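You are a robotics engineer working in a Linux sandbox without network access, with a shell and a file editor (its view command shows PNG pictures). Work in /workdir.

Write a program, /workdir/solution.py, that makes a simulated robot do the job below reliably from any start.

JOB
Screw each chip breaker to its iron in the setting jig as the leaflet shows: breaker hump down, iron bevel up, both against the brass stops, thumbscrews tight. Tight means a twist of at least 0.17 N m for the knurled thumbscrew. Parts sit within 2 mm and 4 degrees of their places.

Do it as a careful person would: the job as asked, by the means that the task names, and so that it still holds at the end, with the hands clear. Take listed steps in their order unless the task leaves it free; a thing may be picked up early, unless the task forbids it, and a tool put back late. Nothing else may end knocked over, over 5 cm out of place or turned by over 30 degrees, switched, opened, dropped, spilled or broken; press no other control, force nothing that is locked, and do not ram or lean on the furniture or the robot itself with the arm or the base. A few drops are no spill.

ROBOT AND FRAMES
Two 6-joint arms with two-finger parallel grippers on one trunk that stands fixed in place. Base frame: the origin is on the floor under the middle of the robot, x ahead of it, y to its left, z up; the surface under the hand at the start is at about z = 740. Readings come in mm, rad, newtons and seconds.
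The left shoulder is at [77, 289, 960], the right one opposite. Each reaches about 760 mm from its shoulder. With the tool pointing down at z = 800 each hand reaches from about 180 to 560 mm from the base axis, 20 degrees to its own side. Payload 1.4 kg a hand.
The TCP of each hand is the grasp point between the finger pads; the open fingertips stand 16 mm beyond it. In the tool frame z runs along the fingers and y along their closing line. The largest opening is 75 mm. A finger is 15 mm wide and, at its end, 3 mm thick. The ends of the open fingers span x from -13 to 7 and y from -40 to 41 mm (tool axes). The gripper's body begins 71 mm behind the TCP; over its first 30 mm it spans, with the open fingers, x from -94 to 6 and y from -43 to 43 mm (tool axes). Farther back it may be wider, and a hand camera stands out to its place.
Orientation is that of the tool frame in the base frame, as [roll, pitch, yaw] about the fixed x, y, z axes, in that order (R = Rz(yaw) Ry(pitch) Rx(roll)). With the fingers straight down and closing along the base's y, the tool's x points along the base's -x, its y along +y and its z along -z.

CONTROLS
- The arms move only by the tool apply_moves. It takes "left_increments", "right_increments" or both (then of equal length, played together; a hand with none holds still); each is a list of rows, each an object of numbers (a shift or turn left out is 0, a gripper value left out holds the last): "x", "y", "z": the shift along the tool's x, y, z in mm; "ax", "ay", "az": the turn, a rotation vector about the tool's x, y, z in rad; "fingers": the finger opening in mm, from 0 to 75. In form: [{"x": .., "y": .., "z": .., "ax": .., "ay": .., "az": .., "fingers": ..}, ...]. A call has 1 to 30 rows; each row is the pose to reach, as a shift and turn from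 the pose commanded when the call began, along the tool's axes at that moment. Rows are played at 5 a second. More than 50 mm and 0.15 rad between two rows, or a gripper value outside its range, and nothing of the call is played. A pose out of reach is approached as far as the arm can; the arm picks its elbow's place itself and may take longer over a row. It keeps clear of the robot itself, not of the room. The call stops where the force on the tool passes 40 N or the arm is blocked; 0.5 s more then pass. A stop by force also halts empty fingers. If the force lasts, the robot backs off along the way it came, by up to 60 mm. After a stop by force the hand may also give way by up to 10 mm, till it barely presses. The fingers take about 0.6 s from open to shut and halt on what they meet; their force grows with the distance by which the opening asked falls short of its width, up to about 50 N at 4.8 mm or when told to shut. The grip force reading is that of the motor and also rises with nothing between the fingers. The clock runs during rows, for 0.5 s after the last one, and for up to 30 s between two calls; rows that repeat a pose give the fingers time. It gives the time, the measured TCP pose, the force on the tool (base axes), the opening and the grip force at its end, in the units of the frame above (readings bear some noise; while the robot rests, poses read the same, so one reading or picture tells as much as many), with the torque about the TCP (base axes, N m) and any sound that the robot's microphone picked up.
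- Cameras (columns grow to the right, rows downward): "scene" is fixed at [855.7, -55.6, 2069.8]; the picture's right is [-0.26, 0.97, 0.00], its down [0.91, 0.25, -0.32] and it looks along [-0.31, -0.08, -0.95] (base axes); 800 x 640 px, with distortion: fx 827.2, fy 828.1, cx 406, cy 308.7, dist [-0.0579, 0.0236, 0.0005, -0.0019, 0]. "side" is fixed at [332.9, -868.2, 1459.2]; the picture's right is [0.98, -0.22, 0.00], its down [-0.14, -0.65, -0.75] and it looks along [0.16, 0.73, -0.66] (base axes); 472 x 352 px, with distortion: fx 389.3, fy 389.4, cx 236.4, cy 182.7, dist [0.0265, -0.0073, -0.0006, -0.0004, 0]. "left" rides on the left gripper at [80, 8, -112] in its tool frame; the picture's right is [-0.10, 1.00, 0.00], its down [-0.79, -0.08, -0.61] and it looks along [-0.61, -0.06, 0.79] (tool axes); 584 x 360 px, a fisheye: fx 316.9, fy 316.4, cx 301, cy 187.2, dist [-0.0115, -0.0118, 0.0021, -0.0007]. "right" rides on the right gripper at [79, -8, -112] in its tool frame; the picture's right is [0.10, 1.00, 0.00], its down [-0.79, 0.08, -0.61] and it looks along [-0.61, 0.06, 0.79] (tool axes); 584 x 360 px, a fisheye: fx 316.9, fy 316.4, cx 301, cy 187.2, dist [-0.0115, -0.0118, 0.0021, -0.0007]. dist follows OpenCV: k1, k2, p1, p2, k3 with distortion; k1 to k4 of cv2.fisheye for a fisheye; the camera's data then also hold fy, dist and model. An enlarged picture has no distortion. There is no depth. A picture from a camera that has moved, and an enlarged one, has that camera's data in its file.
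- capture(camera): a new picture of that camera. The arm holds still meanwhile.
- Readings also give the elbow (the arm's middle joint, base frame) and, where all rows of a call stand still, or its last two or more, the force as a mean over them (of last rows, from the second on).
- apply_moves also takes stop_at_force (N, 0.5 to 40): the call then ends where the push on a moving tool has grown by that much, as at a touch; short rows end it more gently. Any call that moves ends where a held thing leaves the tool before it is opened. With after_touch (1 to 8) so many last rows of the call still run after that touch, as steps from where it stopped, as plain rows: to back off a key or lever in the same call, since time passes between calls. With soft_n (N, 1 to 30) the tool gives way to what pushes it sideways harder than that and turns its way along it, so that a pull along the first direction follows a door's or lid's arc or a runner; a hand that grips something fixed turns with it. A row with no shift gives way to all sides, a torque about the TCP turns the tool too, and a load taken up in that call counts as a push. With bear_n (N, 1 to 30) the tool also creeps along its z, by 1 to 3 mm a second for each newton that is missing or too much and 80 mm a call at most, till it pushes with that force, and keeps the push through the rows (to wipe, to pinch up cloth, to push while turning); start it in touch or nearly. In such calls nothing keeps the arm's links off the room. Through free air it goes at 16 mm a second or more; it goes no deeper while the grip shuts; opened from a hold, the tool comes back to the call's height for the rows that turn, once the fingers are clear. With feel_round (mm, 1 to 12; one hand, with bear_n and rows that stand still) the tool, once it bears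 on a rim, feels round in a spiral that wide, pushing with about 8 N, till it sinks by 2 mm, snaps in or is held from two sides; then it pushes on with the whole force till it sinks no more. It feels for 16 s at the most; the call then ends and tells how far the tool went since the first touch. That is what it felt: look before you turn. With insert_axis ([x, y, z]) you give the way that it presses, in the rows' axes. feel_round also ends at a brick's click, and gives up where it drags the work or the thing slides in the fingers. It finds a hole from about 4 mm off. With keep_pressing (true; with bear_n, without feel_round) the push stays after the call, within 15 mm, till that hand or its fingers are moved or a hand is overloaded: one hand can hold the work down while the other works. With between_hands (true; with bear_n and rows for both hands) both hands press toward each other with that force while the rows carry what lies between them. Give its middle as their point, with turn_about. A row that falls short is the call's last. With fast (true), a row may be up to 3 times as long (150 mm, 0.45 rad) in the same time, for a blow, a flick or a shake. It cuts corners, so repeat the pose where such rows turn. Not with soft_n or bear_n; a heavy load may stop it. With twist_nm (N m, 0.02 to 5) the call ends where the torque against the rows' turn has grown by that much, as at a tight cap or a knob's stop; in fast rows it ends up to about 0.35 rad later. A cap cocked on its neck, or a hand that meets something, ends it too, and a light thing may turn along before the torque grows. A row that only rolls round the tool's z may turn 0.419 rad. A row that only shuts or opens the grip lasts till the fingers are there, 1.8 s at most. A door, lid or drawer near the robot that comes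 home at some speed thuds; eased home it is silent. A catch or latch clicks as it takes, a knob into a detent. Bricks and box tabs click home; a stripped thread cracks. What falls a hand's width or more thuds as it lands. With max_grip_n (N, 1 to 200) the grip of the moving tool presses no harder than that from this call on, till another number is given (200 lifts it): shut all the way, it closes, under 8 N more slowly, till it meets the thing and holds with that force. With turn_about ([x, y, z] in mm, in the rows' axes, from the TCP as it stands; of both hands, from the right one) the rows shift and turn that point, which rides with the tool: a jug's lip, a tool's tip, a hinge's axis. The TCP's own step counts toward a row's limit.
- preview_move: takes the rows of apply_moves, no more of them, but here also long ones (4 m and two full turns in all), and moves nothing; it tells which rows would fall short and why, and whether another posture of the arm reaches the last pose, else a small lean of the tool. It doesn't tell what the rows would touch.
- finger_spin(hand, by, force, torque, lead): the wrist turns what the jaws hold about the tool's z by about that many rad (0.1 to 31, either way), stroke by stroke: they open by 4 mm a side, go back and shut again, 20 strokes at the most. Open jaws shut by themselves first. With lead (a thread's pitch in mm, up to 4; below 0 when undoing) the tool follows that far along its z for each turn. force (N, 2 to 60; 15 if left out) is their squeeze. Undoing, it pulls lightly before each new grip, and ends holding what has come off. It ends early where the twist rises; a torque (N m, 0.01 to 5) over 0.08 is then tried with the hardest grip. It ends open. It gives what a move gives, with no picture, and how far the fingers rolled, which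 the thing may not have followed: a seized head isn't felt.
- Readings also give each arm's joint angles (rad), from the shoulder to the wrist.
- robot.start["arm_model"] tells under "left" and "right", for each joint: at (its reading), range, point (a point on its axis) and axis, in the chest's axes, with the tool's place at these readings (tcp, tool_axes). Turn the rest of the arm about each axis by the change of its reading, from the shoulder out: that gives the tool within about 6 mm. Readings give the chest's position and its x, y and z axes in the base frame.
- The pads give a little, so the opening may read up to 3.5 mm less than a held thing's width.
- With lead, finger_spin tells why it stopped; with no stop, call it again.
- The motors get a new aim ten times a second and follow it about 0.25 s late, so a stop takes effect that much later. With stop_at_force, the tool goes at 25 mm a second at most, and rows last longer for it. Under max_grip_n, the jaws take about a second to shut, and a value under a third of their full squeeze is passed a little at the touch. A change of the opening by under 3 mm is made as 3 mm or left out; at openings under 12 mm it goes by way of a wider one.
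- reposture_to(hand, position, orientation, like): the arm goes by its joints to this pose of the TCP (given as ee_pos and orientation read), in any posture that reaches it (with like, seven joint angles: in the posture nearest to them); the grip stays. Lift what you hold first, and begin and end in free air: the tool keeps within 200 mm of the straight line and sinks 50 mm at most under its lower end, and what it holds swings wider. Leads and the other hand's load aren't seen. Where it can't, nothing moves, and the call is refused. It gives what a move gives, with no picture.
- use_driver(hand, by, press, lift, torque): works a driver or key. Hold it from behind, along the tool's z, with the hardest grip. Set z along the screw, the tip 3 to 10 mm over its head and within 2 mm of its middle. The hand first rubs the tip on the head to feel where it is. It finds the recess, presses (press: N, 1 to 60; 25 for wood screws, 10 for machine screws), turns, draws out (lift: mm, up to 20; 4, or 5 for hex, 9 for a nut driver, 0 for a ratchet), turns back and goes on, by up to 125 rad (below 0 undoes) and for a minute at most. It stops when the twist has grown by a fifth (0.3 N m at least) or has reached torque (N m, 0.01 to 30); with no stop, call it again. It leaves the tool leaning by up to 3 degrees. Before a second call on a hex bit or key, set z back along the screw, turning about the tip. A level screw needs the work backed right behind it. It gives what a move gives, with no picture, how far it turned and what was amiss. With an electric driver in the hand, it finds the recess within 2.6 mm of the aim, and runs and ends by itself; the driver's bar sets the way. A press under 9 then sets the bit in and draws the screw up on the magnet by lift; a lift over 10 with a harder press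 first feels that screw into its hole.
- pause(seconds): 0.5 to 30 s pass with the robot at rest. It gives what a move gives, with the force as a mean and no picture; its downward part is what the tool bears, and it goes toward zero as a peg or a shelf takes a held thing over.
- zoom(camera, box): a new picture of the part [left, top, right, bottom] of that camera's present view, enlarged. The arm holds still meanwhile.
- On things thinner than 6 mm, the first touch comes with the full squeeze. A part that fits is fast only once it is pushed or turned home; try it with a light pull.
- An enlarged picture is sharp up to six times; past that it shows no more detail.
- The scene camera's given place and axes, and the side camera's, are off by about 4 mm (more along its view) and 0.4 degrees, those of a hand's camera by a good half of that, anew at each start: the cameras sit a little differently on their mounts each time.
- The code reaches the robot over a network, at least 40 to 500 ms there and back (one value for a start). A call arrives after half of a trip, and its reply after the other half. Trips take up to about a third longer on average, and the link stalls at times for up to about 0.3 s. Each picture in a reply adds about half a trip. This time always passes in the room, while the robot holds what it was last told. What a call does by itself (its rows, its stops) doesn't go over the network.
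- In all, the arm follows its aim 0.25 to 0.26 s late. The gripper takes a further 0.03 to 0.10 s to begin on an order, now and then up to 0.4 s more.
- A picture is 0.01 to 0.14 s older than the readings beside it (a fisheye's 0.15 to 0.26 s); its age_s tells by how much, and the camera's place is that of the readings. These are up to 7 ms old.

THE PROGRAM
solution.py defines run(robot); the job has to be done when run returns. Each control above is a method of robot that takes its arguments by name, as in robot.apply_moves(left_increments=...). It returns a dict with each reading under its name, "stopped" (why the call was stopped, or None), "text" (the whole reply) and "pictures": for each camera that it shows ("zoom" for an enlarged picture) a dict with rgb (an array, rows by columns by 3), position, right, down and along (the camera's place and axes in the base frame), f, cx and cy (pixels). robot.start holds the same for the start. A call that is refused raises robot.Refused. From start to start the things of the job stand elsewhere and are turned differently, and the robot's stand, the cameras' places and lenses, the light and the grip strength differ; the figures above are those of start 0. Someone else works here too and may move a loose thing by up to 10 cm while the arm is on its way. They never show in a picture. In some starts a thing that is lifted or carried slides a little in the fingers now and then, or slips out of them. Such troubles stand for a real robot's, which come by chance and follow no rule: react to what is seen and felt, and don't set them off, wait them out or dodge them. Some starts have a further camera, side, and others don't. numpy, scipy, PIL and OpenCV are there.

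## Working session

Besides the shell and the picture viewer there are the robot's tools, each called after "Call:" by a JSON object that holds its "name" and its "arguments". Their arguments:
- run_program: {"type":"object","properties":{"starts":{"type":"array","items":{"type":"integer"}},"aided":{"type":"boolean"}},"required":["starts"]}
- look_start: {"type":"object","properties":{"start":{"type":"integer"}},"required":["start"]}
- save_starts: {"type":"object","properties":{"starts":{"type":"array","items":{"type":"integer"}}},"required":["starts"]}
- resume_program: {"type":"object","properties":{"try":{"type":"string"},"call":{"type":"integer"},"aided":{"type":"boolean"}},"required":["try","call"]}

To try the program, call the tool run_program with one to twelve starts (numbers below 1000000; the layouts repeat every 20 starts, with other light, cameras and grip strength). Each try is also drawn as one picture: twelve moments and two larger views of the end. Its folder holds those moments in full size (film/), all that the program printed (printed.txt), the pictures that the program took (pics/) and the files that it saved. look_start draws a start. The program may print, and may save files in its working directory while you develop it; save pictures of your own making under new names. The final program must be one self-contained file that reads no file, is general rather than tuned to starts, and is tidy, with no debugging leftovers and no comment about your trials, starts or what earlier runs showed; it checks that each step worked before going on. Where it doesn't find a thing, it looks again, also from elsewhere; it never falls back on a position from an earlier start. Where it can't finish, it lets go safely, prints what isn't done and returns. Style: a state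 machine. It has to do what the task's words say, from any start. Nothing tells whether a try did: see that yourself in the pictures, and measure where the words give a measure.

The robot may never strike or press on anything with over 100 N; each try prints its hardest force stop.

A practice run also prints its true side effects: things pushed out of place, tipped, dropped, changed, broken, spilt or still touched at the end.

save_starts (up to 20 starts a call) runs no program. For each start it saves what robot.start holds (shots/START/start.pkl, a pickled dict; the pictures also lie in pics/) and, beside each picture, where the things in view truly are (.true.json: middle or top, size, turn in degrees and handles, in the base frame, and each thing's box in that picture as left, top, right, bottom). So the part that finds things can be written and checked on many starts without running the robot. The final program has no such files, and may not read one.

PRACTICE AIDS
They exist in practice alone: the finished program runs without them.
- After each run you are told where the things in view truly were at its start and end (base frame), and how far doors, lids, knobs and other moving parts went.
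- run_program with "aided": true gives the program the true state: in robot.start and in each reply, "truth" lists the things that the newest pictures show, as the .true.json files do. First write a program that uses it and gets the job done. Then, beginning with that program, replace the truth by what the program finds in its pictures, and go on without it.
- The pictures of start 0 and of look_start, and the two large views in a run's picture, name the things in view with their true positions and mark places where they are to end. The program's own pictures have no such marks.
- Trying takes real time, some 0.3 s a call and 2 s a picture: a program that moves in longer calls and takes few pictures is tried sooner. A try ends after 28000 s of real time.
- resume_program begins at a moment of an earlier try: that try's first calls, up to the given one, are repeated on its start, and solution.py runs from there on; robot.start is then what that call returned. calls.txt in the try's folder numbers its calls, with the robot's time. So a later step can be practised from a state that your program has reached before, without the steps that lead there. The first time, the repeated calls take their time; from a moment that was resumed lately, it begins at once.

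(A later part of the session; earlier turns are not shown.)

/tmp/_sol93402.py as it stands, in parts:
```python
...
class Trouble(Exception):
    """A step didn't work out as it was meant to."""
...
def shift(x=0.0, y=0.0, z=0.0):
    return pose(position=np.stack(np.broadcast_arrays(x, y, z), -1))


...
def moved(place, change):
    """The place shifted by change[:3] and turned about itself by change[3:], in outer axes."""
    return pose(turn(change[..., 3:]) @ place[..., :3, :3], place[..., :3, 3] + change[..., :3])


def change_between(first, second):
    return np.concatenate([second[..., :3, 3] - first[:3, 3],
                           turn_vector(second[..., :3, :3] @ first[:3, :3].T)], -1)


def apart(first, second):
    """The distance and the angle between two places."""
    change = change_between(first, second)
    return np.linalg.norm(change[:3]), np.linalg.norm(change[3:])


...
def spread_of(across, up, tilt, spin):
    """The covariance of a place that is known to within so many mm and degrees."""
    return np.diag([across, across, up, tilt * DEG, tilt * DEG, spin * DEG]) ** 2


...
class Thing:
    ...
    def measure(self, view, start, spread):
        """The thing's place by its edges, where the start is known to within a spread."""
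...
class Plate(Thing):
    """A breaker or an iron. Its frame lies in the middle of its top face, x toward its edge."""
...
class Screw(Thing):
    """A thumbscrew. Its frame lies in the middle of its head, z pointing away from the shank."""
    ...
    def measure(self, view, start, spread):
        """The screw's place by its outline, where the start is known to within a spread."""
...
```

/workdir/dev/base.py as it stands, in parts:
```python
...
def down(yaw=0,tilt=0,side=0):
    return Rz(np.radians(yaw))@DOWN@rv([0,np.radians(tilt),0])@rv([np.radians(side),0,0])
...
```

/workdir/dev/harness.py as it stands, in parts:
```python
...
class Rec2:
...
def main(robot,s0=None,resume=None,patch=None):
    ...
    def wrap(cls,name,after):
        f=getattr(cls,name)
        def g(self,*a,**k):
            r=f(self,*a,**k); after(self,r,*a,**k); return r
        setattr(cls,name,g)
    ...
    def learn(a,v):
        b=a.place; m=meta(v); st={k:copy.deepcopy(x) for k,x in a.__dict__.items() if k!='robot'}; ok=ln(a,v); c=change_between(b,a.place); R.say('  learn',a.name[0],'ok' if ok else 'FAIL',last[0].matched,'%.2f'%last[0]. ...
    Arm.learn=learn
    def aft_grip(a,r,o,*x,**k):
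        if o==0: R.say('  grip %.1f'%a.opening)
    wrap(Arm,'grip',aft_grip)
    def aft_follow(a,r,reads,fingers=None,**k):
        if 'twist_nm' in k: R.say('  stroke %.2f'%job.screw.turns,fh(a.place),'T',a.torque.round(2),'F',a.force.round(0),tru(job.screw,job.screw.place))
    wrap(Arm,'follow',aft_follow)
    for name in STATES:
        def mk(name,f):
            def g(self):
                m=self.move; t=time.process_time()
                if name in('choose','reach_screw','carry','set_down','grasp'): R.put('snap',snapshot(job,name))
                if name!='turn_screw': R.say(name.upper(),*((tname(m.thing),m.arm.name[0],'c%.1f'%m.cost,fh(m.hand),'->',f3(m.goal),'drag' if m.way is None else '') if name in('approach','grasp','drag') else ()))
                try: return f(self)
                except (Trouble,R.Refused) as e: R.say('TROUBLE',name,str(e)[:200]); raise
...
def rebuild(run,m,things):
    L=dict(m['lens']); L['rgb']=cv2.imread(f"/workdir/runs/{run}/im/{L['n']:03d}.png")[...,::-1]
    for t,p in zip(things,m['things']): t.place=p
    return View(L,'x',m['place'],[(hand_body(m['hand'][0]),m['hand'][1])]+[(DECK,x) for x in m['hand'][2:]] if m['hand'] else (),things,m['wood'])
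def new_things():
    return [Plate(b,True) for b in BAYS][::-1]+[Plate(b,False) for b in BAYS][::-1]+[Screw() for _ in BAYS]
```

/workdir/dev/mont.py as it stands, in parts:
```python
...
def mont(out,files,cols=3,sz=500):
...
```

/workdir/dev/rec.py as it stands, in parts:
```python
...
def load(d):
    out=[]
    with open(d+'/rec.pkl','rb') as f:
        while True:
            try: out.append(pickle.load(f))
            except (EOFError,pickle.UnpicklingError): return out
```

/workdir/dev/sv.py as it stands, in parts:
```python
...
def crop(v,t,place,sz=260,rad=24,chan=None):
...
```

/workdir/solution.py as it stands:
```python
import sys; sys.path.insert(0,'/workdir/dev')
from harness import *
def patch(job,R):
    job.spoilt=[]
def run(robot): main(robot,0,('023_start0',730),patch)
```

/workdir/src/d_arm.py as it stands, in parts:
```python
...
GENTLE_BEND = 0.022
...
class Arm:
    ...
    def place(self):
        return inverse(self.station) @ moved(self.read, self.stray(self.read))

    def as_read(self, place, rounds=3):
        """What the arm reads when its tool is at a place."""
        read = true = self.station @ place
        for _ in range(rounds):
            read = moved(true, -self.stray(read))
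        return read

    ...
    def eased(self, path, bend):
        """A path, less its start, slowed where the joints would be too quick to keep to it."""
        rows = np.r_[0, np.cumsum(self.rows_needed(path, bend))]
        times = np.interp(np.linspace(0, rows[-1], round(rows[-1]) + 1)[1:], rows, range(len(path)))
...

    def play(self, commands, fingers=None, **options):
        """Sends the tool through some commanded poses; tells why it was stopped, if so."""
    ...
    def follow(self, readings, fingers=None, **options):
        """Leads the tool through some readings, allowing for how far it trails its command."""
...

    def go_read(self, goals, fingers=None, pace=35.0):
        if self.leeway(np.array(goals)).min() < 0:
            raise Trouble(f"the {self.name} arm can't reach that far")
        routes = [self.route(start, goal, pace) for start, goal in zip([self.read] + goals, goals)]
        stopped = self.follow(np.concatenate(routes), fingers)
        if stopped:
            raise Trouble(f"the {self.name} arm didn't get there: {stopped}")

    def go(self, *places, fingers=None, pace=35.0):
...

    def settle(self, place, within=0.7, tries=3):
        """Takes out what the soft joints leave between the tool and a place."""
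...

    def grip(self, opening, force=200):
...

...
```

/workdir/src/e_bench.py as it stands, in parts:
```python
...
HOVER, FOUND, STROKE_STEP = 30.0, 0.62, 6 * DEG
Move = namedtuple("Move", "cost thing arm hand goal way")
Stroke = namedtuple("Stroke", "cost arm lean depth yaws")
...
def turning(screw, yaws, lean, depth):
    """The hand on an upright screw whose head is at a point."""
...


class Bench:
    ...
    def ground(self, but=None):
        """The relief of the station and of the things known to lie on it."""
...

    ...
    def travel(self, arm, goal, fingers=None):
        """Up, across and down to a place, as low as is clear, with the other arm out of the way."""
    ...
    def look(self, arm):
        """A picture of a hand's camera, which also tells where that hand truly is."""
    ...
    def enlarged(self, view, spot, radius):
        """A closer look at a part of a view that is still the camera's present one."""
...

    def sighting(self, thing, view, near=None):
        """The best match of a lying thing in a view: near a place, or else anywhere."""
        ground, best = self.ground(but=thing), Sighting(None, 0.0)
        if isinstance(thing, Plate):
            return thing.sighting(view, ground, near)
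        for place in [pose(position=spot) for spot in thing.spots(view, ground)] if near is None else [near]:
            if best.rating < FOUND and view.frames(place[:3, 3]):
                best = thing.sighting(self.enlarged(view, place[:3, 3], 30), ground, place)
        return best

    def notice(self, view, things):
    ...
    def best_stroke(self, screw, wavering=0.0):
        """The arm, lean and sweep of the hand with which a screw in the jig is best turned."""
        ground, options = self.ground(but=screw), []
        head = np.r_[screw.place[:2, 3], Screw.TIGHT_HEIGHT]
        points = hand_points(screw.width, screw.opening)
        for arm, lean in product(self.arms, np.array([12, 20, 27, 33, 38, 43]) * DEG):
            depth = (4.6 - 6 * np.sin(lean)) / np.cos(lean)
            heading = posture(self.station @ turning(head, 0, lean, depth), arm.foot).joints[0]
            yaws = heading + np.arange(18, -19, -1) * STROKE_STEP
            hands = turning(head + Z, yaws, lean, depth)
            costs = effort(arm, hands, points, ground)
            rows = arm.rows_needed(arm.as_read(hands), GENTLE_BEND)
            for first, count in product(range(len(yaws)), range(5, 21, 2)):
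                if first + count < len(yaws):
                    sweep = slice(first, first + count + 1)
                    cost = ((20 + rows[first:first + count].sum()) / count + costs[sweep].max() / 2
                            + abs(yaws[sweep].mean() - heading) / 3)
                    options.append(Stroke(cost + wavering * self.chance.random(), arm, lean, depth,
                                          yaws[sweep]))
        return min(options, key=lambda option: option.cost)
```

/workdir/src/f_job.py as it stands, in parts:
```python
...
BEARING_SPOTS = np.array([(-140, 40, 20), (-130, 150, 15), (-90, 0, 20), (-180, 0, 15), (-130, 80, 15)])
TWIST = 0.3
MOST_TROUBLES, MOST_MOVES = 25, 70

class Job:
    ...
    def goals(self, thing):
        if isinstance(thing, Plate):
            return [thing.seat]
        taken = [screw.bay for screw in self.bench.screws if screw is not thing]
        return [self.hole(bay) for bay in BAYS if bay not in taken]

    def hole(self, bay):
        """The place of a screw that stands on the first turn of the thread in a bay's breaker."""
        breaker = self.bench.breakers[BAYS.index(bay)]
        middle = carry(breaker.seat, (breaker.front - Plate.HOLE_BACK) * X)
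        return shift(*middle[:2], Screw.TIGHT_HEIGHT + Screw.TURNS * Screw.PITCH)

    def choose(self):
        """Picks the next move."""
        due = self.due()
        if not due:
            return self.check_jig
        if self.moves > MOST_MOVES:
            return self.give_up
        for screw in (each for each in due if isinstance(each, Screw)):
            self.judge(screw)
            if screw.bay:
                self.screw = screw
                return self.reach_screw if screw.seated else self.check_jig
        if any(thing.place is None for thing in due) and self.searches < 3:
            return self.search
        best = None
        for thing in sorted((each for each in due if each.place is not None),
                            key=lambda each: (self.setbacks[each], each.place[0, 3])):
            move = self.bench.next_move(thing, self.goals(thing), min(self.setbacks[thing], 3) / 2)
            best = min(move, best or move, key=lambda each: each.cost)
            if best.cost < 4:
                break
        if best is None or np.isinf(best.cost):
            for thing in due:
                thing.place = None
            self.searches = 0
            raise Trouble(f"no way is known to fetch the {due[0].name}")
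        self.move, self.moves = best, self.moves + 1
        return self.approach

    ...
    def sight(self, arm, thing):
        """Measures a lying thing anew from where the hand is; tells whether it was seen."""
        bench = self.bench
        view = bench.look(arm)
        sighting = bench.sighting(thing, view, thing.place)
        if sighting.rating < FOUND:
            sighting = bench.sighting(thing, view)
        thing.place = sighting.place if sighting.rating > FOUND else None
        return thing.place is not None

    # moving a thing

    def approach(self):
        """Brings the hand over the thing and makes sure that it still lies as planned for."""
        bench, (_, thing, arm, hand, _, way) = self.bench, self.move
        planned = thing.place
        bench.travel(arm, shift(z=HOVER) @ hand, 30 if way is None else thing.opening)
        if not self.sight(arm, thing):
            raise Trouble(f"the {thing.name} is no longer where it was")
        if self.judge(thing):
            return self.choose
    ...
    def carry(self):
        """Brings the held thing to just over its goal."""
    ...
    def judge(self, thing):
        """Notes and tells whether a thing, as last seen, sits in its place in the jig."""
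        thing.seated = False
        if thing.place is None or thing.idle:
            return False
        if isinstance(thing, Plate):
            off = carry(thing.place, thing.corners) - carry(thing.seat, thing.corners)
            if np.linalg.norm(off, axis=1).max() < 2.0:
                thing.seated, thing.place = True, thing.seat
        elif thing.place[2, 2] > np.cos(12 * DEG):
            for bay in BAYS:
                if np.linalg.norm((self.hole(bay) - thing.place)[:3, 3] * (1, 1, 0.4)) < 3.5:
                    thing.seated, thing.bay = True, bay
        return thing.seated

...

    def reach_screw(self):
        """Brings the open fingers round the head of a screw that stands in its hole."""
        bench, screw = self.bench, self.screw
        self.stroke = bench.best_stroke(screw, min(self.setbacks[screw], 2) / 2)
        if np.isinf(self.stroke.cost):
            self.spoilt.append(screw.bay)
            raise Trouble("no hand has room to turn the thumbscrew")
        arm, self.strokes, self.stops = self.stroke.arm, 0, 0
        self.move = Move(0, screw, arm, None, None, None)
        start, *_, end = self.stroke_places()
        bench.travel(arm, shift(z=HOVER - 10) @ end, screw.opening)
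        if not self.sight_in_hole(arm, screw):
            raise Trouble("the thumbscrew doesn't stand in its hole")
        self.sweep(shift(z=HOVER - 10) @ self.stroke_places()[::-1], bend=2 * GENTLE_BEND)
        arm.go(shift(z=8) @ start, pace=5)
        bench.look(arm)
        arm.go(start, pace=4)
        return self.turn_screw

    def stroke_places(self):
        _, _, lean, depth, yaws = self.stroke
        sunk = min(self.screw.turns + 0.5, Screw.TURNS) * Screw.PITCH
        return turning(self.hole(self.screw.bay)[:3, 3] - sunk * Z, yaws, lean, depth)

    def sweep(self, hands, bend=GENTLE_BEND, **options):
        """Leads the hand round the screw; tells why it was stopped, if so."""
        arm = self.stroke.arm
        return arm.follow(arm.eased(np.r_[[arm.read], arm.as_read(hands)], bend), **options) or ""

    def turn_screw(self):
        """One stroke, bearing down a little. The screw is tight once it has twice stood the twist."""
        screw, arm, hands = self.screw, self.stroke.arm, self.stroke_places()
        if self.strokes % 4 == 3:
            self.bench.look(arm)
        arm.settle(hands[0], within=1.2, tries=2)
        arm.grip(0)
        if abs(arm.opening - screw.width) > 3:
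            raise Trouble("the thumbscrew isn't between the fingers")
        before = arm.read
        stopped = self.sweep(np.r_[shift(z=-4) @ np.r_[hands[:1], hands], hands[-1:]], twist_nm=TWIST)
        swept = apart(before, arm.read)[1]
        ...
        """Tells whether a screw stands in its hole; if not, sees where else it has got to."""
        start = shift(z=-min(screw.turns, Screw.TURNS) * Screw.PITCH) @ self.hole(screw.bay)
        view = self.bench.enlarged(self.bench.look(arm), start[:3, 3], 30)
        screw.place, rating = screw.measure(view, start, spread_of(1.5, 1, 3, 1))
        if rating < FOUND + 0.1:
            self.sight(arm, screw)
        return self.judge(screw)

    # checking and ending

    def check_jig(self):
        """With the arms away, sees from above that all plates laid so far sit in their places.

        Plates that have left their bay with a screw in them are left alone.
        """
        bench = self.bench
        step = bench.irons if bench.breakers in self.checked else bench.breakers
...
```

```bash
cd /workdir; cat > dev/ed.py <<'E'
def sub(f,a,b):
    f='/workdir/src/'+f; s=open(f).read(); assert s.count(a)==1,(f,a,s.count(a)); open(f,'w').write(s.replace(a,b))
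def between(f,a,b,new):
    f='/workdir/src/'+f; s=open(f).read(); i=s.index(a); j=s.index(b,i); open(f,'w').write(s[:i]+new+s[j:])
E
cd dev; python3 - <<'E'
from ed import *
between('f_job.py','    def reach_screw(self):','    # checking and ending','''    def reach_screw(self):
        """Brings the open fingers round the head of a screw that stands in its hole."""
        bench, screw = self.bench, self.screw
        self.stroke = bench.best_stroke(screw, min(self.setbacks[screw], 2) / 2)
        if np.isinf(self.stroke.cost):
            self.spoilt.append(screw.bay)
            raise Trouble("no hand has room to turn the thumbscrew")
        arm, hands, self.strokes, self.stops = self.stroke.arm, self.stroke_places(), 0, 0
        self.move = Move(0, screw, arm, None, None, None)
        bench.travel(arm, shift(z=HOVER - 10) @ hands[-1], screw.opening)
        self.sight(arm, screw)
        if not self.judge(screw):
            raise Trouble("the thumbscrew doesn't stand in its hole")
        self.swing(shift(z=HOVER - 10) @ hands[::-1])
        arm.go(shift(z=8) @ hands[0], pace=5)
        bench.look(arm)
        arm.go(hands[0], pace=4)
        return self.turn_screw

    def stroke_places(self):
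        _, _, lean, depth, yaws = self.stroke
        sunk = min(self.screw.turns + 0.5, Screw.TURNS) * Screw.PITCH
        return turning(self.bench.hole(self.screw.bay)[:3, 3] - sunk * Z, yaws, lean, depth)

    def swing(self, hands):
        """Leads the open hand round the screw."""
        arm = self.stroke.arm
        if arm.follow(arm.eased(np.r_[[arm.read], arm.as_read(hands)], 1.5 * GENTLE_BEND)):
            raise Trouble("the hand has met something beside the thumbscrew")

    def turn_screw(self):
        """One stroke, bearing down a little. One that meets the twist is followed by a short one."""
        screw, arm, hands = self.screw, self.stroke.arm, self.stroke_places()
        hands = hands[:5] if self.stops else hands
        if self.strokes % 4 == 3:
            self.bench.look(arm)
        arm.settle(hands[0], within=1.2, tries=2)
        arm.grip(0)
        if abs(arm.opening - screw.width) > 3:
            raise Trouble("the thumbscrew isn't between the fingers")
        arm.play([shift(z=-BEARING) @ arm.command] * 2)
        before = arm.read
        stopped = arm.trace(hands, twist_nm=TWISTS[self.stops]) or ""
        swept = apart(before, arm.read)[1]
        self.stops = self.stops + 1 if "torque" in stopped or arm.torque[2] > TWISTS[1] else 0
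        arm.play([shift(z=0 if stopped else BEARING) @ arm.command] * 4, screw.opening)
        screw.turns += swept / (2 * np.pi)
        self.strokes += 1
        if self.stops == 2 or not self.stops and (stopped or screw.turns > Screw.TURNS + 1.5):
            return self.leave_screw
        self.swing(np.r_[shift(z=2) @ hands[:round(swept / STROKE_STEP) + 1][::-1], hands[:1]])
        return self.turn_screw

    def leave_screw(self):
        """A screw is tight if it has twice stood the twist and is seen, or counted, to be run down."""
        screw, arm = self.screw, self.stroke.arm
        arm.go(shift(z=HOVER - 10) @ arm.place, pace=7)
        self.sight(arm, screw)
        if not self.judge(screw):
            raise Trouble("the thumbscrew is gone from its hole")
        run_down = screw.place[2, 3] < Screw.TIGHT_HEIGHT + 1.5
        screw.tight = self.stops == 2 and (run_down or screw.turns > Screw.TURNS - 0.3)
        if not screw.tight:
            screw.idle = screw.turns > Screw.TURNS + 1.5 and not run_down
            raise Trouble("the thumbscrew hasn't come tight")
        return self.choose

''')
sub('f_job.py','TWIST = 0.3\n','TWISTS, BEARING = (0.2, 0.3), 4.0\n')
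between('f_job.py','''        return [self.hole(bay) for bay in BAYS if bay not in taken]''','    def choose(self):','''        return [self.bench.hole(bay) for bay in BAYS if bay not in taken + self.spoilt]

''')
sub('f_job.py','(self.hole(bay) - thing.place)','(self.bench.hole(bay) - thing.place)')
sub('d_arm.py','''    def go_read(self, goals''','''    def trace(self, places, **options):
        """Leads the tool gently along some places, bearing on what it holds as it does at the first."""
        path = self.as_read(places)
        lead = change_between(path[0], self.command)
        return self.play(list(moved(self.eased(path, GENTLE_BEND), lead)), **options)

    def go_read(self, goals''')
sub('e_bench.py','''    # moving

''','''    def hole(self, bay):
        """The place of a screw that stands on the first turn of the thread in a bay's breaker."""
        breaker = self.breakers[BAYS.index(bay)]
        middle = carry(breaker.seat, (breaker.front - Plate.HOLE_BACK) * X)
        return shift(*middle[:2], Screw.TIGHT_HEIGHT + Screw.TURNS * Screw.PITCH)

    # moving

''')
sub('e_bench.py','''                best = thing.sighting(self.enlarged(view, place[:3, 3], 30), ground, place)
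        return best
''','''                closer = self.enlarged(view, place[:3, 3], 30)
                for hole in (self.hole(iron.bay) for iron in self.irons if iron.seated):
                    if apart(hole, place)[0] < 12:
                        best = thing.measure(closer, shift(z=-1.5) @ hole, spread_of(1, 1.5, 3, 1))
                if best.rating < FOUND + 0.1:
                    best = thing.sighting(closer, ground, place)
        return best
''')
sub('e_bench.py','''                if first + count < len(yaws):
''','''                if first + count < len(yaws) and rows[first:first + count].sum() < 30:
''')
sub('e_bench.py','''        ground, options = self.ground(but=screw), []
''','''        ground, options = self.ground(but=screw), [Stroke(np.inf, None, 0, 0, [])]
''')
s=open('harness.py').read()
s=s.replace("def aft_follow(a,r,reads,fingers=None,**k):","def aft_follow(a,r,reads,**k):").replace("wrap(Arm,'follow',aft_follow)","wrap(Arm,'trace',aft_follow)")
open('harness.py','w').write(s)
E
grep -n "self.hole" ../src/f_job.py
```

```text
(no output)
```

Call:
{"name": "resume_program", "arguments": {"try": "023_start0", "call": 730, "aided": true}}

```text
start 0: the program ran to its end; ended at 1760 s after 94 calls; force stops 0; side effects: none; picture: runs/031_start0/film.png
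truly, at the start (base frame, mm): narrow chip breaker middle [510.0, 110.0, 756.0], turned -90.0 degrees; narrow plane iron middle [600.0, -400.0, 757.0], turned -90.0 degrees; medium chip breaker middle [600.0, 110.0, 756.0], turned -90.0 degrees; medium plane iron middle [423.0, -404.0, 757.0], turned -93.0 degrees; wide chip breaker middle [420.0, 110.0, 756.0], turned -90.0 degrees; wide plane iron middle [510.0, -400.0, 757.0], turned -90.0 degrees; knurled thumbscrew middle [319.0, -194.0, 749.0], turned 173.0 degrees; knurled thumbscrew middle [384.0, -123.0, 749.0], turned -34.0 degrees; knurled thumbscrew middle [399.0, -283.0, 749.0], turned -156.0 degrees; plane knob middle [510.0, 320.0, 774.0], turned -90.0 degrees; plane frog middle [395.0, 382.0, 752.0], turned -90.0 degrees; knurled handle bolt middle [610.0, 315.0, 812.0], turned -90.0 degrees; plane handle middle [510.0, 406.0, 805.0], turned -90.0 degrees
truly, at the end (base frame, mm): narrow chip breaker middle [566.0, -50.0, 764.0], turned 180.0 degrees; narrow plane iron middle [546.0, -50.0, 768.0], turned -180.0 degrees; medium chip breaker middle [565.0, -130.0, 764.0], turned -180.0 degrees; medium plane iron middle [541.0, -130.0, 768.0], turned -180.0 degrees; wide chip breaker middle [566.0, -218.0, 764.0], turned -179.0 degrees; wide plane iron middle [536.0, -218.0, 768.0], turned -180.0 degrees; knurled thumbscrew middle [550.0, -130.0, 771.0], turned 75.0 degrees; knurled thumbscrew middle [550.0, -218.0, 771.0], turned -123.0 degrees; knurled thumbscrew middle [550.0, -50.0, 771.0], turned -97.0 degrees; plane frog middle [395.0, 382.0, 752.0], turned -90.0 degrees; steel knob ring middle [385.0, 510.0, 744.0], turned -90.0 degrees; plane handle middle [510.0, 406.0, 805.0], turned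 -90.0 degrees; plane knob middle [510.0, 320.0, 774.0], turned -90.0 degrees; grey plane body middle [510.0, 640.0, 776.0], turned -90.0 degrees; knurled handle bolt middle [610.0, 315.0, 812.0], turned -90.0 degrees
troubles 0 moves 34 seated 6 tight 3 t 1758
```

```bash
cd /workdir; dev/lg 031 0 9999 'CHOOSE\|grip\|learn . ok' | head -40
```

```text
[730 0] REACH_SCREW
[743 1542]   stroke 0.00 (-79 81 49 yaw-24 lean20 cant0) T [-0.04 -0.06  0.05] F [-8. -5.  3.] true(-75 80 34 y350 t0 top43)
[749 1561]   stroke 0.31 (-78 82 48 yaw-25 lean20 cant1) T [-0.07  0.13  0.06] F [-7. -5.  2.] true(-75 80 34 y235 t1 top43)
[756 1582]   stroke 0.63 (-78 83 48 yaw-25 lean20 cant0) T [-0.11  0.04  0.11] F [8. 5. 2.] true(-75 80 33 y122 t0 top42)
[765 1605]   stroke 0.94 (-78 83 50 yaw-25 lean20 cant0) T [-0.15  0.27  0.08] F [7. 5. 3.] true(-75 80 33 y9 t0 top42)
[771 1624]   stroke 1.26 (-78 82 48 yaw-25 lean20 cant0) T [ 0.   -0.09  0.01] F [-8. -5.  2.] true(-75 80 33 y256 t0 top42)
[779 1646]   stroke 1.57 (-78 82 49 yaw-25 lean20 cant0) T [-0.11  0.22  0.06] F [-4. -3.  3.] true(-75 80 33 y143 t1 top41)
[786 1667]   stroke 1.89 (-79 83 47 yaw-25 lean20 cant0) T [ 0.   -0.01  0.07] F [-7. -4.  1.] true(-75 80 32 y29 t1 top41)
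[794 1688]   stroke 2.20 (-78 82 48 yaw-25 lean20 cant0) T [-0.02 -0.14  0.05] F [-8. -4.  1.] true(-75 80 32 y275 t0 top41)
[802 1710]   stroke 2.52 (-77 81 49 yaw-25 lean20 cant0) T [-0.08 -0.01  0.05] F [-6. -2.  4.] true(-75 80 32 y163 t0 top40)
[808 1728] STOPPED stopped in row 21 (right hand): the torque grew by the amount asked; the commanded pose is
[808 1728]   stroke 2.83 (-78 79 48 yaw14 lean20 cant0) T [-0.08  0.19 -0.02] F [5. 2. 2.] true(-75 80 31 y89 t0 top40)
[815 1743] STOPPED stopped in row 5 (right hand): the torque grew by the amount asked; the commanded pose is 
[815 1743]   stroke 3.04 (-76 78 48 yaw83 lean20 cant-0) T [0.   0.05 0.  ] F [-0. -0. -0.] true(-75 80 31 y83 t0 top40)
[816 1745] LEAVE_SCREW
[820 1749] CHECK_JIG
[824 1758]   measure narrow I (-79.4 79.5 29.5 y0.2 t0.1@-178) r0.86 d [-0.  -0.5 -0. ] [ 0.  -0.1  0.2] true(-79 80 28 y0 t0 top29)
[824 1758]   measure medium I (-84.8 0.0 29.5 y0.3 t0.1@175) r0.90 d [ 0.1  0.  -0. ] [-0.  -0.1  0.3] true(-84 0 28 y0 t0 top29)
[824 1758]   measure wide I (-89.1 -88.0 29.5 y0.5 t0.1@-170) r0.89 d [ 0.3  0.  -0. ] [ 0.  -0.1  0.5] true(-89 -88 28 y0 t0 top29)
[824 1758] PRINT All three chip breakers are screwed on.
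[824 1758] END troubles 0 moves 34 tight 3 real 178 cpu 3
```

```bash
cd /workdir/dev; python3 - <<'E'
from ed import *
sub('f_job.py','TWISTS, BEARING = (0.2, 0.3), 4.0\n','TWISTS, FELT_TWIST, BEARING = (0.2, 0.36), 0.27, 4.0\n')
sub('f_job.py','arm.torque[2] > TWISTS[1]','arm.torque[2] > FELT_TWIST')
E
cd ..; cat > dev/stub.py <<'E'
import sys; sys.path.insert(0,'/workdir/dev')
from harness import main
def run(robot): main(robot)
E
cp dev/stub.py solution.py
```

```text
(no output)
```

Call:
{"name": "run_program", "arguments": {"starts": [24,37,25,32], "aided": true}}

```text
start 24: the program ran to its end; ended at 4638 s after 2222 calls; force stops 0; side effects: none; picture: runs/032_start24/film.png
truly, at the start (base frame, mm): narrow chip breaker middle [560.0, 60.0, 756.0], turned -90.0 degrees; narrow plane iron middle [650.0, -450.0, 757.0], turned -90.0 degrees; medium chip breaker middle [650.0, 60.0, 756.0], turned -90.0 degrees; medium plane iron middle [472.0, -454.0, 757.0], turned -90.0 degrees; wide chip breaker middle [470.0, 60.0, 756.0], turned -90.0 degrees; wide plane iron middle [560.0, -450.0, 757.0], turned -90.0 degrees; knurled thumbscrew middle [381.0, -144.0, 748.0], turned -125.0 degrees; knurled thumbscrew middle [367.0, -233.0, 749.0], turned 56.0 degrees; knurled thumbscrew middle [383.0, -362.0, 749.0], turned 35.0 degrees; plane frog middle [445.0, 332.0, 752.0], turned -90.0 degrees; plane knob middle [560.0, 270.0, 774.0], turned -90.0 degrees; plane handle middle [560.0, 356.0, 805.0], turned -90.0 degrees; knurled handle bolt middle [660.0, 265.0, 812.0], turned -90.0 degrees; steel knob ring middle [435.0, 460.0, 744.0], turned -90.0 degrees
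truly, at the end (base frame, mm): narrow chip breaker middle [616.0, -100.0, 764.0], turned -180.0 degrees; narrow plane iron middle [596.0, -100.0, 768.0], turned 180.0 degrees; medium chip breaker middle [616.0, -180.0, 764.0], turned 180.0 degrees; medium plane iron middle [591.0, -180.0, 768.0], turned 180.0 degrees; wide chip breaker middle [615.0, -268.0, 764.0], turned 180.0 degrees; wide plane iron middle [586.0, -268.0, 768.0], turned 180.0 degrees; knurled thumbscrew middle [381.0, -144.0, 748.0], turned -125.0 degrees; knurled thumbscrew middle [367.0, -233.0, 749.0], turned 56.0 degrees; knurled thumbscrew middle [383.0, -362.0, 749.0], turned 35.0 degrees; steel knob ring middle [435.0, 460.0, 744.0], turned -90.0 degrees; plane frog middle [445.0, 332.0, 752.0], turned -90.0 degrees; plane handle middle [560.0, 356.0, 805.0], turned -90.0 degrees; grey plane body middle [560.0, 590.0, 776.0], turned -90.0 degrees; plane knob middle [560.0, 270.0, 774.0], turned -90.0 degrees
troubles 25 moves 19 seated 5 tight 0 t 4638

start 37: the program ran to its end; ended at 1783 s after 1012 calls; force stops 0; side effects: none; picture: runs/032_start37/film.png
truly, at the start (base frame, mm): narrow chip breaker middle [560.0, 210.0, 756.0], turned -90.0 degrees; narrow plane iron middle [650.0, -300.0, 757.0], turned -90.0 degrees; medium chip breaker middle [650.0, 210.0, 756.0], turned -90.0 degrees; medium plane iron middle [470.0, -300.0, 757.0], turned -90.0 degrees; wide chip breaker middle [470.0, 210.0, 756.0], turned -90.0 degrees; wide plane iron middle [560.0, -300.0, 757.0], turned -90.0 degrees; knurled thumbscrew middle [379.0, 25.0, 748.0], turned 107.0 degrees; knurled thumbscrew middle [405.0, -35.0, 756.0], turned -90.0 degrees; knurled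 thumbscrew middle [380.0, -145.0, 749.0], turned 75.0 degrees; plane knob middle [560.0, 420.0, 774.0], turned -90.0 degrees; plane frog middle [445.0, 482.0, 752.0], turned -90.0 degrees; plane handle middle [560.0, 506.0, 805.0], turned -90.0 degrees; knurled handle bolt middle [660.0, 415.0, 812.0], turned -90.0 degrees
truly, at the end (base frame, mm): narrow chip breaker middle [616.0, 50.0, 764.0], turned -180.0 degrees; narrow plane iron middle [596.0, 50.0, 768.0], turned 180.0 degrees; medium chip breaker middle [616.0, -30.0, 764.0], turned 180.0 degrees; medium plane iron middle [590.0, -30.0, 768.0], turned -180.0 degrees; wide chip breaker middle [616.0, -118.0, 764.0], turned -180.0 degrees; wide plane iron middle [586.0, -118.0, 768.0], turned -180.0 degrees; knurled thumbscrew middle [600.0, -118.0, 771.0], turned -23.0 degrees; knurled thumbscrew middle [600.0, -30.0, 771.0], turned -113.0 degrees; knurled thumbscrew middle [600.0, 50.0, 771.0], turned 53.0 degrees; plane frog middle [445.0, 482.0, 752.0], turned -90.0 degrees; steel knob ring middle [435.0, 610.0, 744.0], turned -90.0 degrees; plane handle middle [560.0, 506.0, 805.0], turned -90.0 degrees; plane knob middle [560.0, 420.0, 774.0], turned -90.0 degrees; knurled handle bolt middle [660.0, 415.0, 812.0], turned -90.0 degrees
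troubles 3 moves 21 seated 6 tight 3 t 1783

start 25: the program ran to its end; ended at 1297 s after 791 calls; force stops 0; side effects: none; picture: runs/032_start25/film.png
truly, at the start (base frame, mm): narrow chip breaker middle [410.0, 110.0, 756.0], turned -90.0 degrees; narrow plane iron middle [500.0, -400.0, 757.0], turned -90.0 degrees; medium chip breaker middle [500.0, 110.0, 756.0], turned -90.0 degrees; medium plane iron middle [320.0, -400.0, 757.0], turned -90.0 degrees; wide chip breaker middle [320.0, 110.0, 756.0], turned -90.0 degrees; wide plane iron middle [410.0, -400.0, 757.0], turned -90.0 degrees; knurled thumbscrew middle [299.0, 7.0, 748.0], turned 52.0 degrees; knurled thumbscrew middle [231.0, -62.0, 748.0], turned 91.0 degrees; knurled thumbscrew middle [255.0, -187.0, 756.0], turned -90.0 degrees; plane knob middle [410.0, 320.0, 774.0], turned -90.0 degrees; knurled handle bolt middle [510.0, 315.0, 812.0], turned -90.0 degrees; plane frog middle [295.0, 382.0, 752.0], turned -90.0 degrees; plane handle middle [410.0, 406.0, 805.0], turned -90.0 degrees; chip breaker leaflet middle [655.0, -219.0, 873.0], turned -92.0 degrees; steel knob ring middle [285.0, 510.0, 744.0], turned -90.0 degrees
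truly, at the end (base frame, mm): narrow chip breaker middle [466.0, -50.0, 764.0], turned -180.0 degrees; narrow plane iron middle [446.0, -50.0, 768.0], turned -180.0 degrees; medium chip breaker middle [466.0, -130.0, 764.0], turned -179.0 degrees; medium plane iron middle [441.0, -130.0, 768.0], turned -180.0 degrees; wide chip breaker middle [466.0, -218.0, 764.0], turned -180.0 degrees; wide plane iron middle [436.0, -218.0, 768.0], turned -180.0 degrees; knurled thumbscrew middle [450.0, -130.0, 771.0], turned 154.0 degrees; knurled thumbscrew middle [450.0, -218.0, 771.0], turned 144.0 degrees; knurled thumbscrew middle [450.0, -50.0, 771.0], turned -114.0 degrees; plane frog middle [295.0, 382.0, 752.0], turned -90.0 degrees; plane handle middle [410.0, 406.0, 805.0], turned -90.0 degrees; plane knob middle [410.0, 320.0, 774.0], turned -90.0 degrees; knurled handle bolt middle [510.0, 315.0, 812.0], turned -90.0 degrees; grey plane body middle [410.0, 640.0, 776.0], turned -90.0 degrees; end rail middle [480.0, -745.0, 749.0], turned 1.0 degrees
troubles 4 moves 20 seated 6 tight 3 t 1297

start 32: the program ran to its end; ended at 1467 s after 819 calls; force stops 0; side effects: none; picture: runs/032_start32/film.png
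truly, at the start (base frame, mm): narrow chip breaker middle [510.0, 160.0, 756.0], turned -90.0 degrees; narrow plane iron middle [588.0, -350.0, 757.0], turned -92.0 degrees; medium chip breaker middle [600.0, 160.0, 756.0], turned -90.0 degrees; medium plane iron middle [417.0, -335.0, 757.0], turned -89.0 degrees; wide chip breaker middle [420.0, 160.0, 756.0], turned -90.0 degrees; wide plane iron middle [510.0, -350.0, 757.0], turned -90.0 degrees; knurled thumbscrew middle [330.0, 92.0, 749.0], turned -58.0 degrees; knurled thumbscrew middle [331.0, -73.0, 748.0], turned -14.0 degrees; knurled thumbscrew middle [355.0, -137.0, 756.0], turned -90.0 degrees; plane knob middle [510.0, 370.0, 774.0], turned -90.0 degrees; plane frog middle [395.0, 432.0, 752.0], turned -90.0 degrees; knurled handle bolt middle [610.0, 365.0, 812.0], turned -90.0 degrees; plane handle middle [510.0, 456.0, 805.0], turned -90.0 degrees
truly, at the end (base frame, mm): narrow chip breaker middle [566.0, 0.0, 764.0], turned -179.0 degrees; narrow plane iron middle [546.0, 0.0, 768.0], turned -180.0 degrees; medium chip breaker middle [566.0, -80.0, 764.0], turned -180.0 degrees; medium plane iron middle [540.0, -80.0, 768.0], turned -179.0 degrees; wide chip breaker middle [566.0, -168.0, 764.0], turned -180.0 degrees; wide plane iron middle [536.0, -168.0, 768.0], turned -179.0 degrees; knurled thumbscrew middle [550.0, -168.0, 771.0], turned -100.0 degrees; knurled thumbscrew middle [550.0, -80.0, 771.0], turned -123.0 degrees; knurled thumbscrew middle [550.0, 0.0, 771.0], turned -115.0 degrees; plane frog middle [395.0, 432.0, 752.0], turned -90.0 degrees; steel knob ring middle [385.0, 560.0, 744.0], turned -90.0 degrees; plane handle middle [510.0, 456.0, 805.0], turned -90.0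 degrees; plane knob middle [510.0, 370.0, 774.0], turned -90.0 degrees; knurled handle bolt middle [610.0, 365.0, 812.0], turned -90.0 degrees; grey plane body middle [510.0, 690.0, 776.0], turned -90.0 degrees
troubles 1 moves 18 seated 6 tight 3 t 1466
```

```bash
cd /workdir; dev/sm 032
```

```text
032_start24 30:wBr 68:DnBl 85:nBr 123:DmBl 137:DmBl [148 choose no way is known to fetch the medium chip breaker] 150:search 157:DmBl [168 choose no way is known to fetch the medium chip breaker] 170:search 177:DmBl 189:DmBl 202:DmBl 219:mBr 257:mIr 290:mIr 325:DwIr 338:wIr 374:DnIr [385 drag the narrow iron didn't follow the fingers] 387:search 393:DnIr 411:nIr 442:nIr [460 carry the narrow iron can't be made out in the fingers] 463:search 495:search 522:search [551 choose no way is known to fetch the narrow iron] 551:search 580:search 609:search [636 choose no way is known to fetch the narrow iron] 636:search 665:search 692:search 719:search 746:search 773:search 805:search ... 2193:search END troubles 25 moves 19 tight 0 real 3908 cpu 466 t=4638 learnfail 12
032_start25 29:wBr 65:nBr 102:mBr 141:mIr 177:wIr 210:nIr 250:Sr 285:T 374:Sr [384 grasp the thumbscrew isn't in the fingers: they are 8.2 mm apart] 386:search 394:Sr 438:T [442 reach_screw the thumbscrew doesn't stand in its hole] 465:T [469 reach_screw the thumbscrew doesn't stand in its hole] 484:T [488 reach_screw the thumbscrew doesn't stand in its hole] 502:Sr 533:T 633:Sr 672:Sr 708:T END troubles 4 moves 20 tight 3 real 1096 cpu 67 t=1297 learnfail 5
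032_start32 30:wBr 67:nBl 100:DmBl [116 approach the medium chip breaker is no longer where it was] 118:search 125:DmBl 139:DmBl 155:mBr 194:mIr 229:wIr 259:nIr 295:nIr 326:nIr 366:Sr 403:T 515:Sr 552:T 654:Sl 691:T END troubles 1 moves 18 tight 3 real 1173 cpu 72 t=1466 learnfail 1
032_start37 32:DwBl [42 drag the wide chip breaker didn't follow the fingers] 47:nBl 84:wBl 119:wBr [136 carry the wide chip breaker can't be made out in the fingers] 139:search 146:wBr 181:DmBl 195:DmBl 208:mBl 242:mBr 275:mBr 311:mIr [314 grasp the medium iron has moved] 319:wIr 357:mIr 387:mIr 420:DnIr 434:nIr 471:nIl 508:Sr 543:T 674:Sl 711:T 848:Sr 882:T END troubles 3 moves 21 tight 3 real 1467 cpu 95 t=1783 learnfail 1
```

```bash
cd /workdir; dev/lg 032_start24 374 480 'CHOOSE\|PRINT' | cut -c1-150
```

```text
[374 705]   learn r ok 89 0.85 [ 0.1 -0.2  1.9] [ 0.  -0.1  0.1] (-29 -271 72 yaw-15 lean35 cant0)
[374 705]   sighting narrow I near (-25.7 -269.6 18.9 y90.2 t0.1@-121) r0.90 true(-25 -270 17 y90 t0 top19)
[374 705] DRAG narrow I r c7.2 (-29 -269 37 yaw-15 lean35 cant0) -> (-130.8 -269.8 19.0 y89.9 t0.0@-15) drag
[377 708]   learn r ok 55 0.61 [ 0.2 -1.7 -0. ] [-0.1 -0.  -0.1] (-29 -270 51 yaw-15 lean35 cant0)
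[377 708]   sighting narrow I near (-25.5 -269.6 18.9 y90.4 t0.1@-70) r0.86 true(-25 -270 17 y90 t0 top19)
[385 726]   learn r ok 131 0.47 [0.2 0.  0.4] [-0.1 -0.2  0. ] (-137 -268 68 yaw-15 lean35 cant-0)
[385 726]   sighting narrow I near (-129.0 -267.4 19.0 y90.9 t0.0@100) r0.02 true(-41 -270 17 y87 t0 top19)
[385 726]   sighting narrow I any False r0.00 
[385 726] TROUBLE drag the narrow iron didn't follow the fingers
[385 726] RECOVER
[387 730] SEARCH
[390 736]   sighting narrow I any (-41.7 -270.1 19.0 y87.0 t0.0@36) r1.00 true(-41 -270 17 y87 t0 top19)
[390 736] APPROACH narrow I r c7.4 (-45 -270 37 yaw-0 lean35 cant0) -> (-146.7 -270.1 19.0 y87.0 t0.0@36) drag
[393 746]   learn r ok 91 0.72 [ 1.4  0.9 -1.3] [ 0.2 -0.5  0. ] (-46 -269 67 yaw-0 lean35 cant0)
[393 746]   sighting narrow I near (-41.2 -267.6 18.7 y87.1 t0.1@107) r0.82 true(-41 -270 17 y87 t0 top19)
[393 746] DRAG narrow I r c7.3 (-45 -268 37 yaw-0 lean35 cant0) -> (-131.2 -267.6 18.7 y87.1 t0.1@107) drag
[396 753]   learn r ok 65 0.67 [ 1.   0.7 -0. ] [-0.1 -0.1 -0.1] (-43 -268 51 yaw-0 lean35 cant0)
[396 753]   sighting narrow I near (-40.7 -267.2 18.6 y87.2 t0.1@108) r0.83 true(-41 -270 17 y87 t0 top19)
[404 769]   learn r ok 135 0.67 [ 2.1  1.5 -1.7] [ 0.3 -0.3  0.1] (-140 -262 63 yaw0 lean33 cant1)
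[404 769]   sighting narrow I near (-120.6 -266.9 18.9 y89.3 t0.0@-0) r0.85 true(-119 -270 17 y89 t0 top19)
[404 769] APPROACH narrow I r c6.0 (-120 -255 26 yaw89 lean-10 cant0) -> (-240.0 -280.0 19.0 y-90.0 t0.0@0) 
[407 779]   learn r ok 284 0.88 [-0.8 -2.2 -1.4] [ 0.2  0.2 -0.2] (-123 -257 55 yaw89 lean-10 cant0)
[407 779]   sighting narrow I near (-118.3 -269.9 18.9 y89.3 t0.1@95) r0.98 true(-119 -270 17 y89 t0 top19)
[407 779] APPROACH narrow I r c6.0 (-118 -269 26 yaw-91 lean20 cant0) -> (-150.0 -235.0 19.0 y-90.0 t0.0@0) 
[411 793]   learn r ok 223 0.73 [-2.2 -1.4  0.8] [ 0.2 -0.1 -0.2] (-119 -271 60 yaw-90 lean20 cant0)
[411 793]   sighting narrow I near (-119.5 -269.4 19.0 y89.2 t0.1@-92) r1.00 true(-119 -270 17 y89 t0 top19)
[411 793] GRASP narrow I r c6.0 (-120 -269 26 yaw-91 lean20 cant0) -> (-150.0 -235.0 19.0 y-90.0 t0.0@0) 
[414 796]   learn r ok 256 0.73 [-0.2  0.1  0.4] [ 0.2 -0.1 -0. ] (-121 -270 41 yaw-91 lean20 cant-0)
[414 796]   sighting narrow I near (-119.7 -269.4 19.0 y89.3 t0.2@-92) r0.99 true(-119 -270 17 y89 t0 top19)
[417 802]   grip 40.3
[420 805]   learn r ok 248 0.73 [-0.4 -0.3 -0.8] [-0.1  0.   0. ] (-121 -268 48 yaw-90 lean20 cant-0)
[420 805]   measure narrow I (-123.5 -268.4 40.7 y89.2 t1.1@-55) r0.89 d [-2.9 -0.9 -0. ] [ 0.6 -0.1 -0.5] true(-123 -269 39 y89 t0 top41)
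[420 805] CARRY
[424 815]   learn r ok 122 0.60 [ 0.9 -0.9  0.2] [-0.1 -0.3  0. ] (-151 -237 49 yaw90 lean21 cant-0)
[424 815]   measure narrow I (-148.0 -236.4 42.3 y-90.2 t0.6@-147) r1.00 d [0.1 0.2 0.1] [ 0.3 -0.  -0. ] true(-148 -236 41 y270 t1 top43)
[430 822]   learn r ok 118 0.64 [-0.6 -0.1  0.2] [-0.1 -0.  -0.1] (-153 -236 37 yaw90 lean20 cant0)
[430 822]   measure narrow I (-150.3 -234.9 29.5 y-90.1 t0.2@124) r0.98 d [-0.  0. -0.] [-0.  -0.1  0. ] true(-150 -235 28 y270 t0 top30)
[430 822] SET_DOWN
[438 833]   learn r ok 113 0.55 [ 0.7  1.2 -0.4] [-0.   0.   0.1] (-153 -235 43 yaw90 lean20 cant0)
[438 833]   sighting narrow I near (-148.8 -234.7 19.0 y-89.9 t0.1@88) r1.00 true(-148 -235 17 y270 t0 top19)
[438 833] APPROACH narrow I r c2.3 (-149 -186 26 yaw-90 lean20 cant-0) -> (-79.4 80.0 29.5 y0.0 t0.0@0) 
[442 843]   learn r ok 248 0.69 [-1.1 -0.4  1.2] [-0.  -0.3 -0. ] (-149 -186 59 yaw-90 lean20 cant1)
[442 843]   sighting narrow I near (-149.4 -233.8 19.0 y-89.9 t0.0@169) r0.88 true(-148 -235 17 y270 t0 top19)
[442 843] GRASP narrow I r c2.3 (-149 -185 26 yaw-90 lean20 cant0) -> (-79.4 80.0 29.5 y0.0 t0.0@0) 
[445 847]   learn r ok 187 0.65 [-0.4  0.3  0. ] [-0. -0.  0.] (-151 -185 41 yaw-90 lean20 cant-0)
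[445 847]   sighting narrow I near (-149.6 -233.5 19.0 y-89.8 t0.0@-109) r0.93 true(-148 -235 17 y270 t0 top19)
[452 857]   grip 40.6
[455 860]   learn r ok 215 0.65 [-0.   0.6 -0.9] [0.1 0.  0.1] (-150 -184 49 yaw-90 lean20 cant-0)
[455 860]   measure narrow I (-151.4 -234.1 42.3 y-88.3 t0.5@-53) r0.86 d [-1.7 -1.   1. ] [ 0.4 -0.2  1.4] true(-150 -236 41 y272 t1 top42)
[455 860] CARRY
[460 869]   learn r ok 412 0.64 [ 0.3 -0.1 -0.3] [-0.2 -0.1  0. ] (-130 83 58 yaw-1 lean20 cant-0)
[460 869]   measure narrow I (-79.5 80.2 51.4 y0.3 t0.4@52) r0.59 d [ 0.3 -0.  -0.1] [-0.1  0.2  0.2] true(-79 80 50 y0 t0 top52)
[460 869]   measure narrow I (-78.7 80.2 50.9 y0.3 t0.3@77) r0.59 d [ 1.1  0.  -0.6] [-0.  -0.   0.2] true(-79 80 50 y0 t0 top52)
[460 869] TROUBLE carry the narrow iron can't be made out in the fingers
[460 869] RECOVER
[463 876] SEARCH
[466 883]   sighting narrow I any False r0.00 
[469 890]   learn r ok 516 0.62 [1.7 1.8 0.2] [-0.3 -0.2 -0.1] (-276 117 122 yaw-30 lean5 cant0)
[469 890]   sighting narrow I any False r0.00 
[472 895]   learn r ok 474 0.62 [ 2.7  0.4 -3.5] [ 0.6 -0.   0.4] (-277 -114 115 yaw15 lean5 cant0)
[472 895]   sighting narrow I any False r0.00 
[475 899]   learn r ok 634 0.68 [-1.5  1.5  2.6] [-0.4 -0.3 -0.1] (-272 -0 123 yaw15 lean6 cant-0)
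[475 899]   sighting narrow I any False r0.00 
[478 904]   learn r ok 433 0.70 [-0.4  1.2  0.7] [-0.1 -0.   0. ] (-135 -25 129 yaw45 lean20 cant-0)
[478 904]   sighting narrow I any False r0.00 
```

```bash
cd /workdir/dev; cat sv.py; cat mont.py | head -20; python3 sv.py 032_start24 460 466 478
```

```text
from harness import *
def screw_lines(t,eye,place):
    m,ax=place[:3,3],place[:3,2]; sight=unit(eye-m); r=ax@sight; up=ax*np.sign(r); ac=unit(np.cross(up,sight))
    L=t.lines.copy()
    if r<0: L[:,t.parts==3]*=-1
    return (m+L@np.stack([np.cross(ac,up),ac,up])).mean(0)
def crop(v,t,place,sz=260,rad=24,chan=None):
    c=v.pixels(place[:3,3]); h=rad*v.lens['f']/np.linalg.norm(place[:3,3]-v.place[:3,3]); k=sz/(2*h)
    M=np.array([[k,0,sz/2-k*c[0]],[0,k,sz/2-k*c[1]]])
    src=v.lens['rgb'][...,::-1].copy() if chan is None else cv2.cvtColor(np.uint8(np.clip(80+2.5*chan,0,255)),cv2.COLOR_GRAY2BGR)
    im=cv2.warpAffine(src,M,(sz,sz),flags=cv2.INTER_CUBIC)
    def dots(P,col):
        for u in v.pixels(P)@M[:,:2].T+M[:,2]: cv2.circle(im,(int(u[0]*16),int(u[1]*16)),14,col,-1,cv2.LINE_AA,4)
    if isinstance(t,Screw):
        P=screw_lines(t,v.place[:3,3],place); dots(P[t.parts<2],(0,255,0)); dots(P[t.parts==2],(255,0,255)); dots(P[t.parts==3],(255,200,0))
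    elif t is not None:
        for ch,e in t.outlines(v,place): dots(carry(place,t.visible(v,place,e).points),(0,255,0))
    return im
if __name__=='__main__':
    run=os.path.basename(glob.glob('/workdir/runs/'+sys.argv[1]+'*')[0]); ns=list(map(int,sys.argv[2:])); TH=new_things(); ims=[]; seen=set()
    for n,k,d in load('/workdir/runs/'+run):
        if k in('measure','sighting') and n in ns and d['result'][0] is not None:
            key=(n,*np.round(d['result'][0][:2,3]/15))
            if key in seen: continue
            seen.add(key); v=rebuild(run,d['view'],TH); t=TH[d['thing']]; p=d['result'][0]; rad=26 if isinstance(t,Screw) else 90
            a=crop(v,t,p,rad=rad,sz=260 if rad<50 else 400); cv2.putText(a,f"{n} r{d['result'][1]:.2f}",(2,14),0,.5,(255,255,0),1); ims.append(a)
    mont('/workdir/v/s.png',ims,min(len(ims),5 if rad<50 else 3),260 if rad<50 else 400)
import cv2,numpy as np,sys
def mont(out,files,cols=3,sz=500):
    I=[]
    for f in files:
        i=cv2.imread(f) if isinstance(f,str) else f
        s=sz/max(i.shape[:2]); i=cv2.resize(i,None,fx=s,fy=s,interpolation=cv2.INTER_AREA if s<1 else cv2.INTER_CUBIC)
        if isinstance(f,str): cv2.putText(i,f.split('/')[-1][:-4],(4,14),0,0.5,(255,255,0),1)
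        I.append(i)
    h=max(i.shape[0] for i in I); w=max(i.shape[1] for i in I)
    rows=(len(I)+cols-1)//cols; M=np.zeros((rows*h,cols*w,3),np.uint8)
    for k,i in enumerate(I): M[k//cols*h:k//cols*h+i.shape[0],k%cols*w:k%cols*w+i.shape[1]]=i
    cv2.imwrite(out,M)
if __name__=='__main__': mont('/workdir/v/'+sys.argv[1]+'.png',sys.argv[4:],int(sys.argv[2]),int(sys.argv[3]))
```

```bash
cd /workdir/dev; python3 - <<'E'
from sv import *
run='032_start24'; TH=new_things()
for n,k,d in load('/workdir/runs/'+run):
    if k=='measure' and n==460:
        v=rebuild(run,d['view'],TH); t=TH[d['thing']]; p=d['result'][0]
        a=crop(v,t,p,rad=75,sz=420); b=crop(v,None,p,rad=75,sz=420,chan=v.steel); break
im=cv2.imread(f'/workdir/runs/{run}/im/466.png')[300:620,150:600]
mont('/workdir/v/s.png',[a,b,im],3,420)
E
```

```text
(no output)
```

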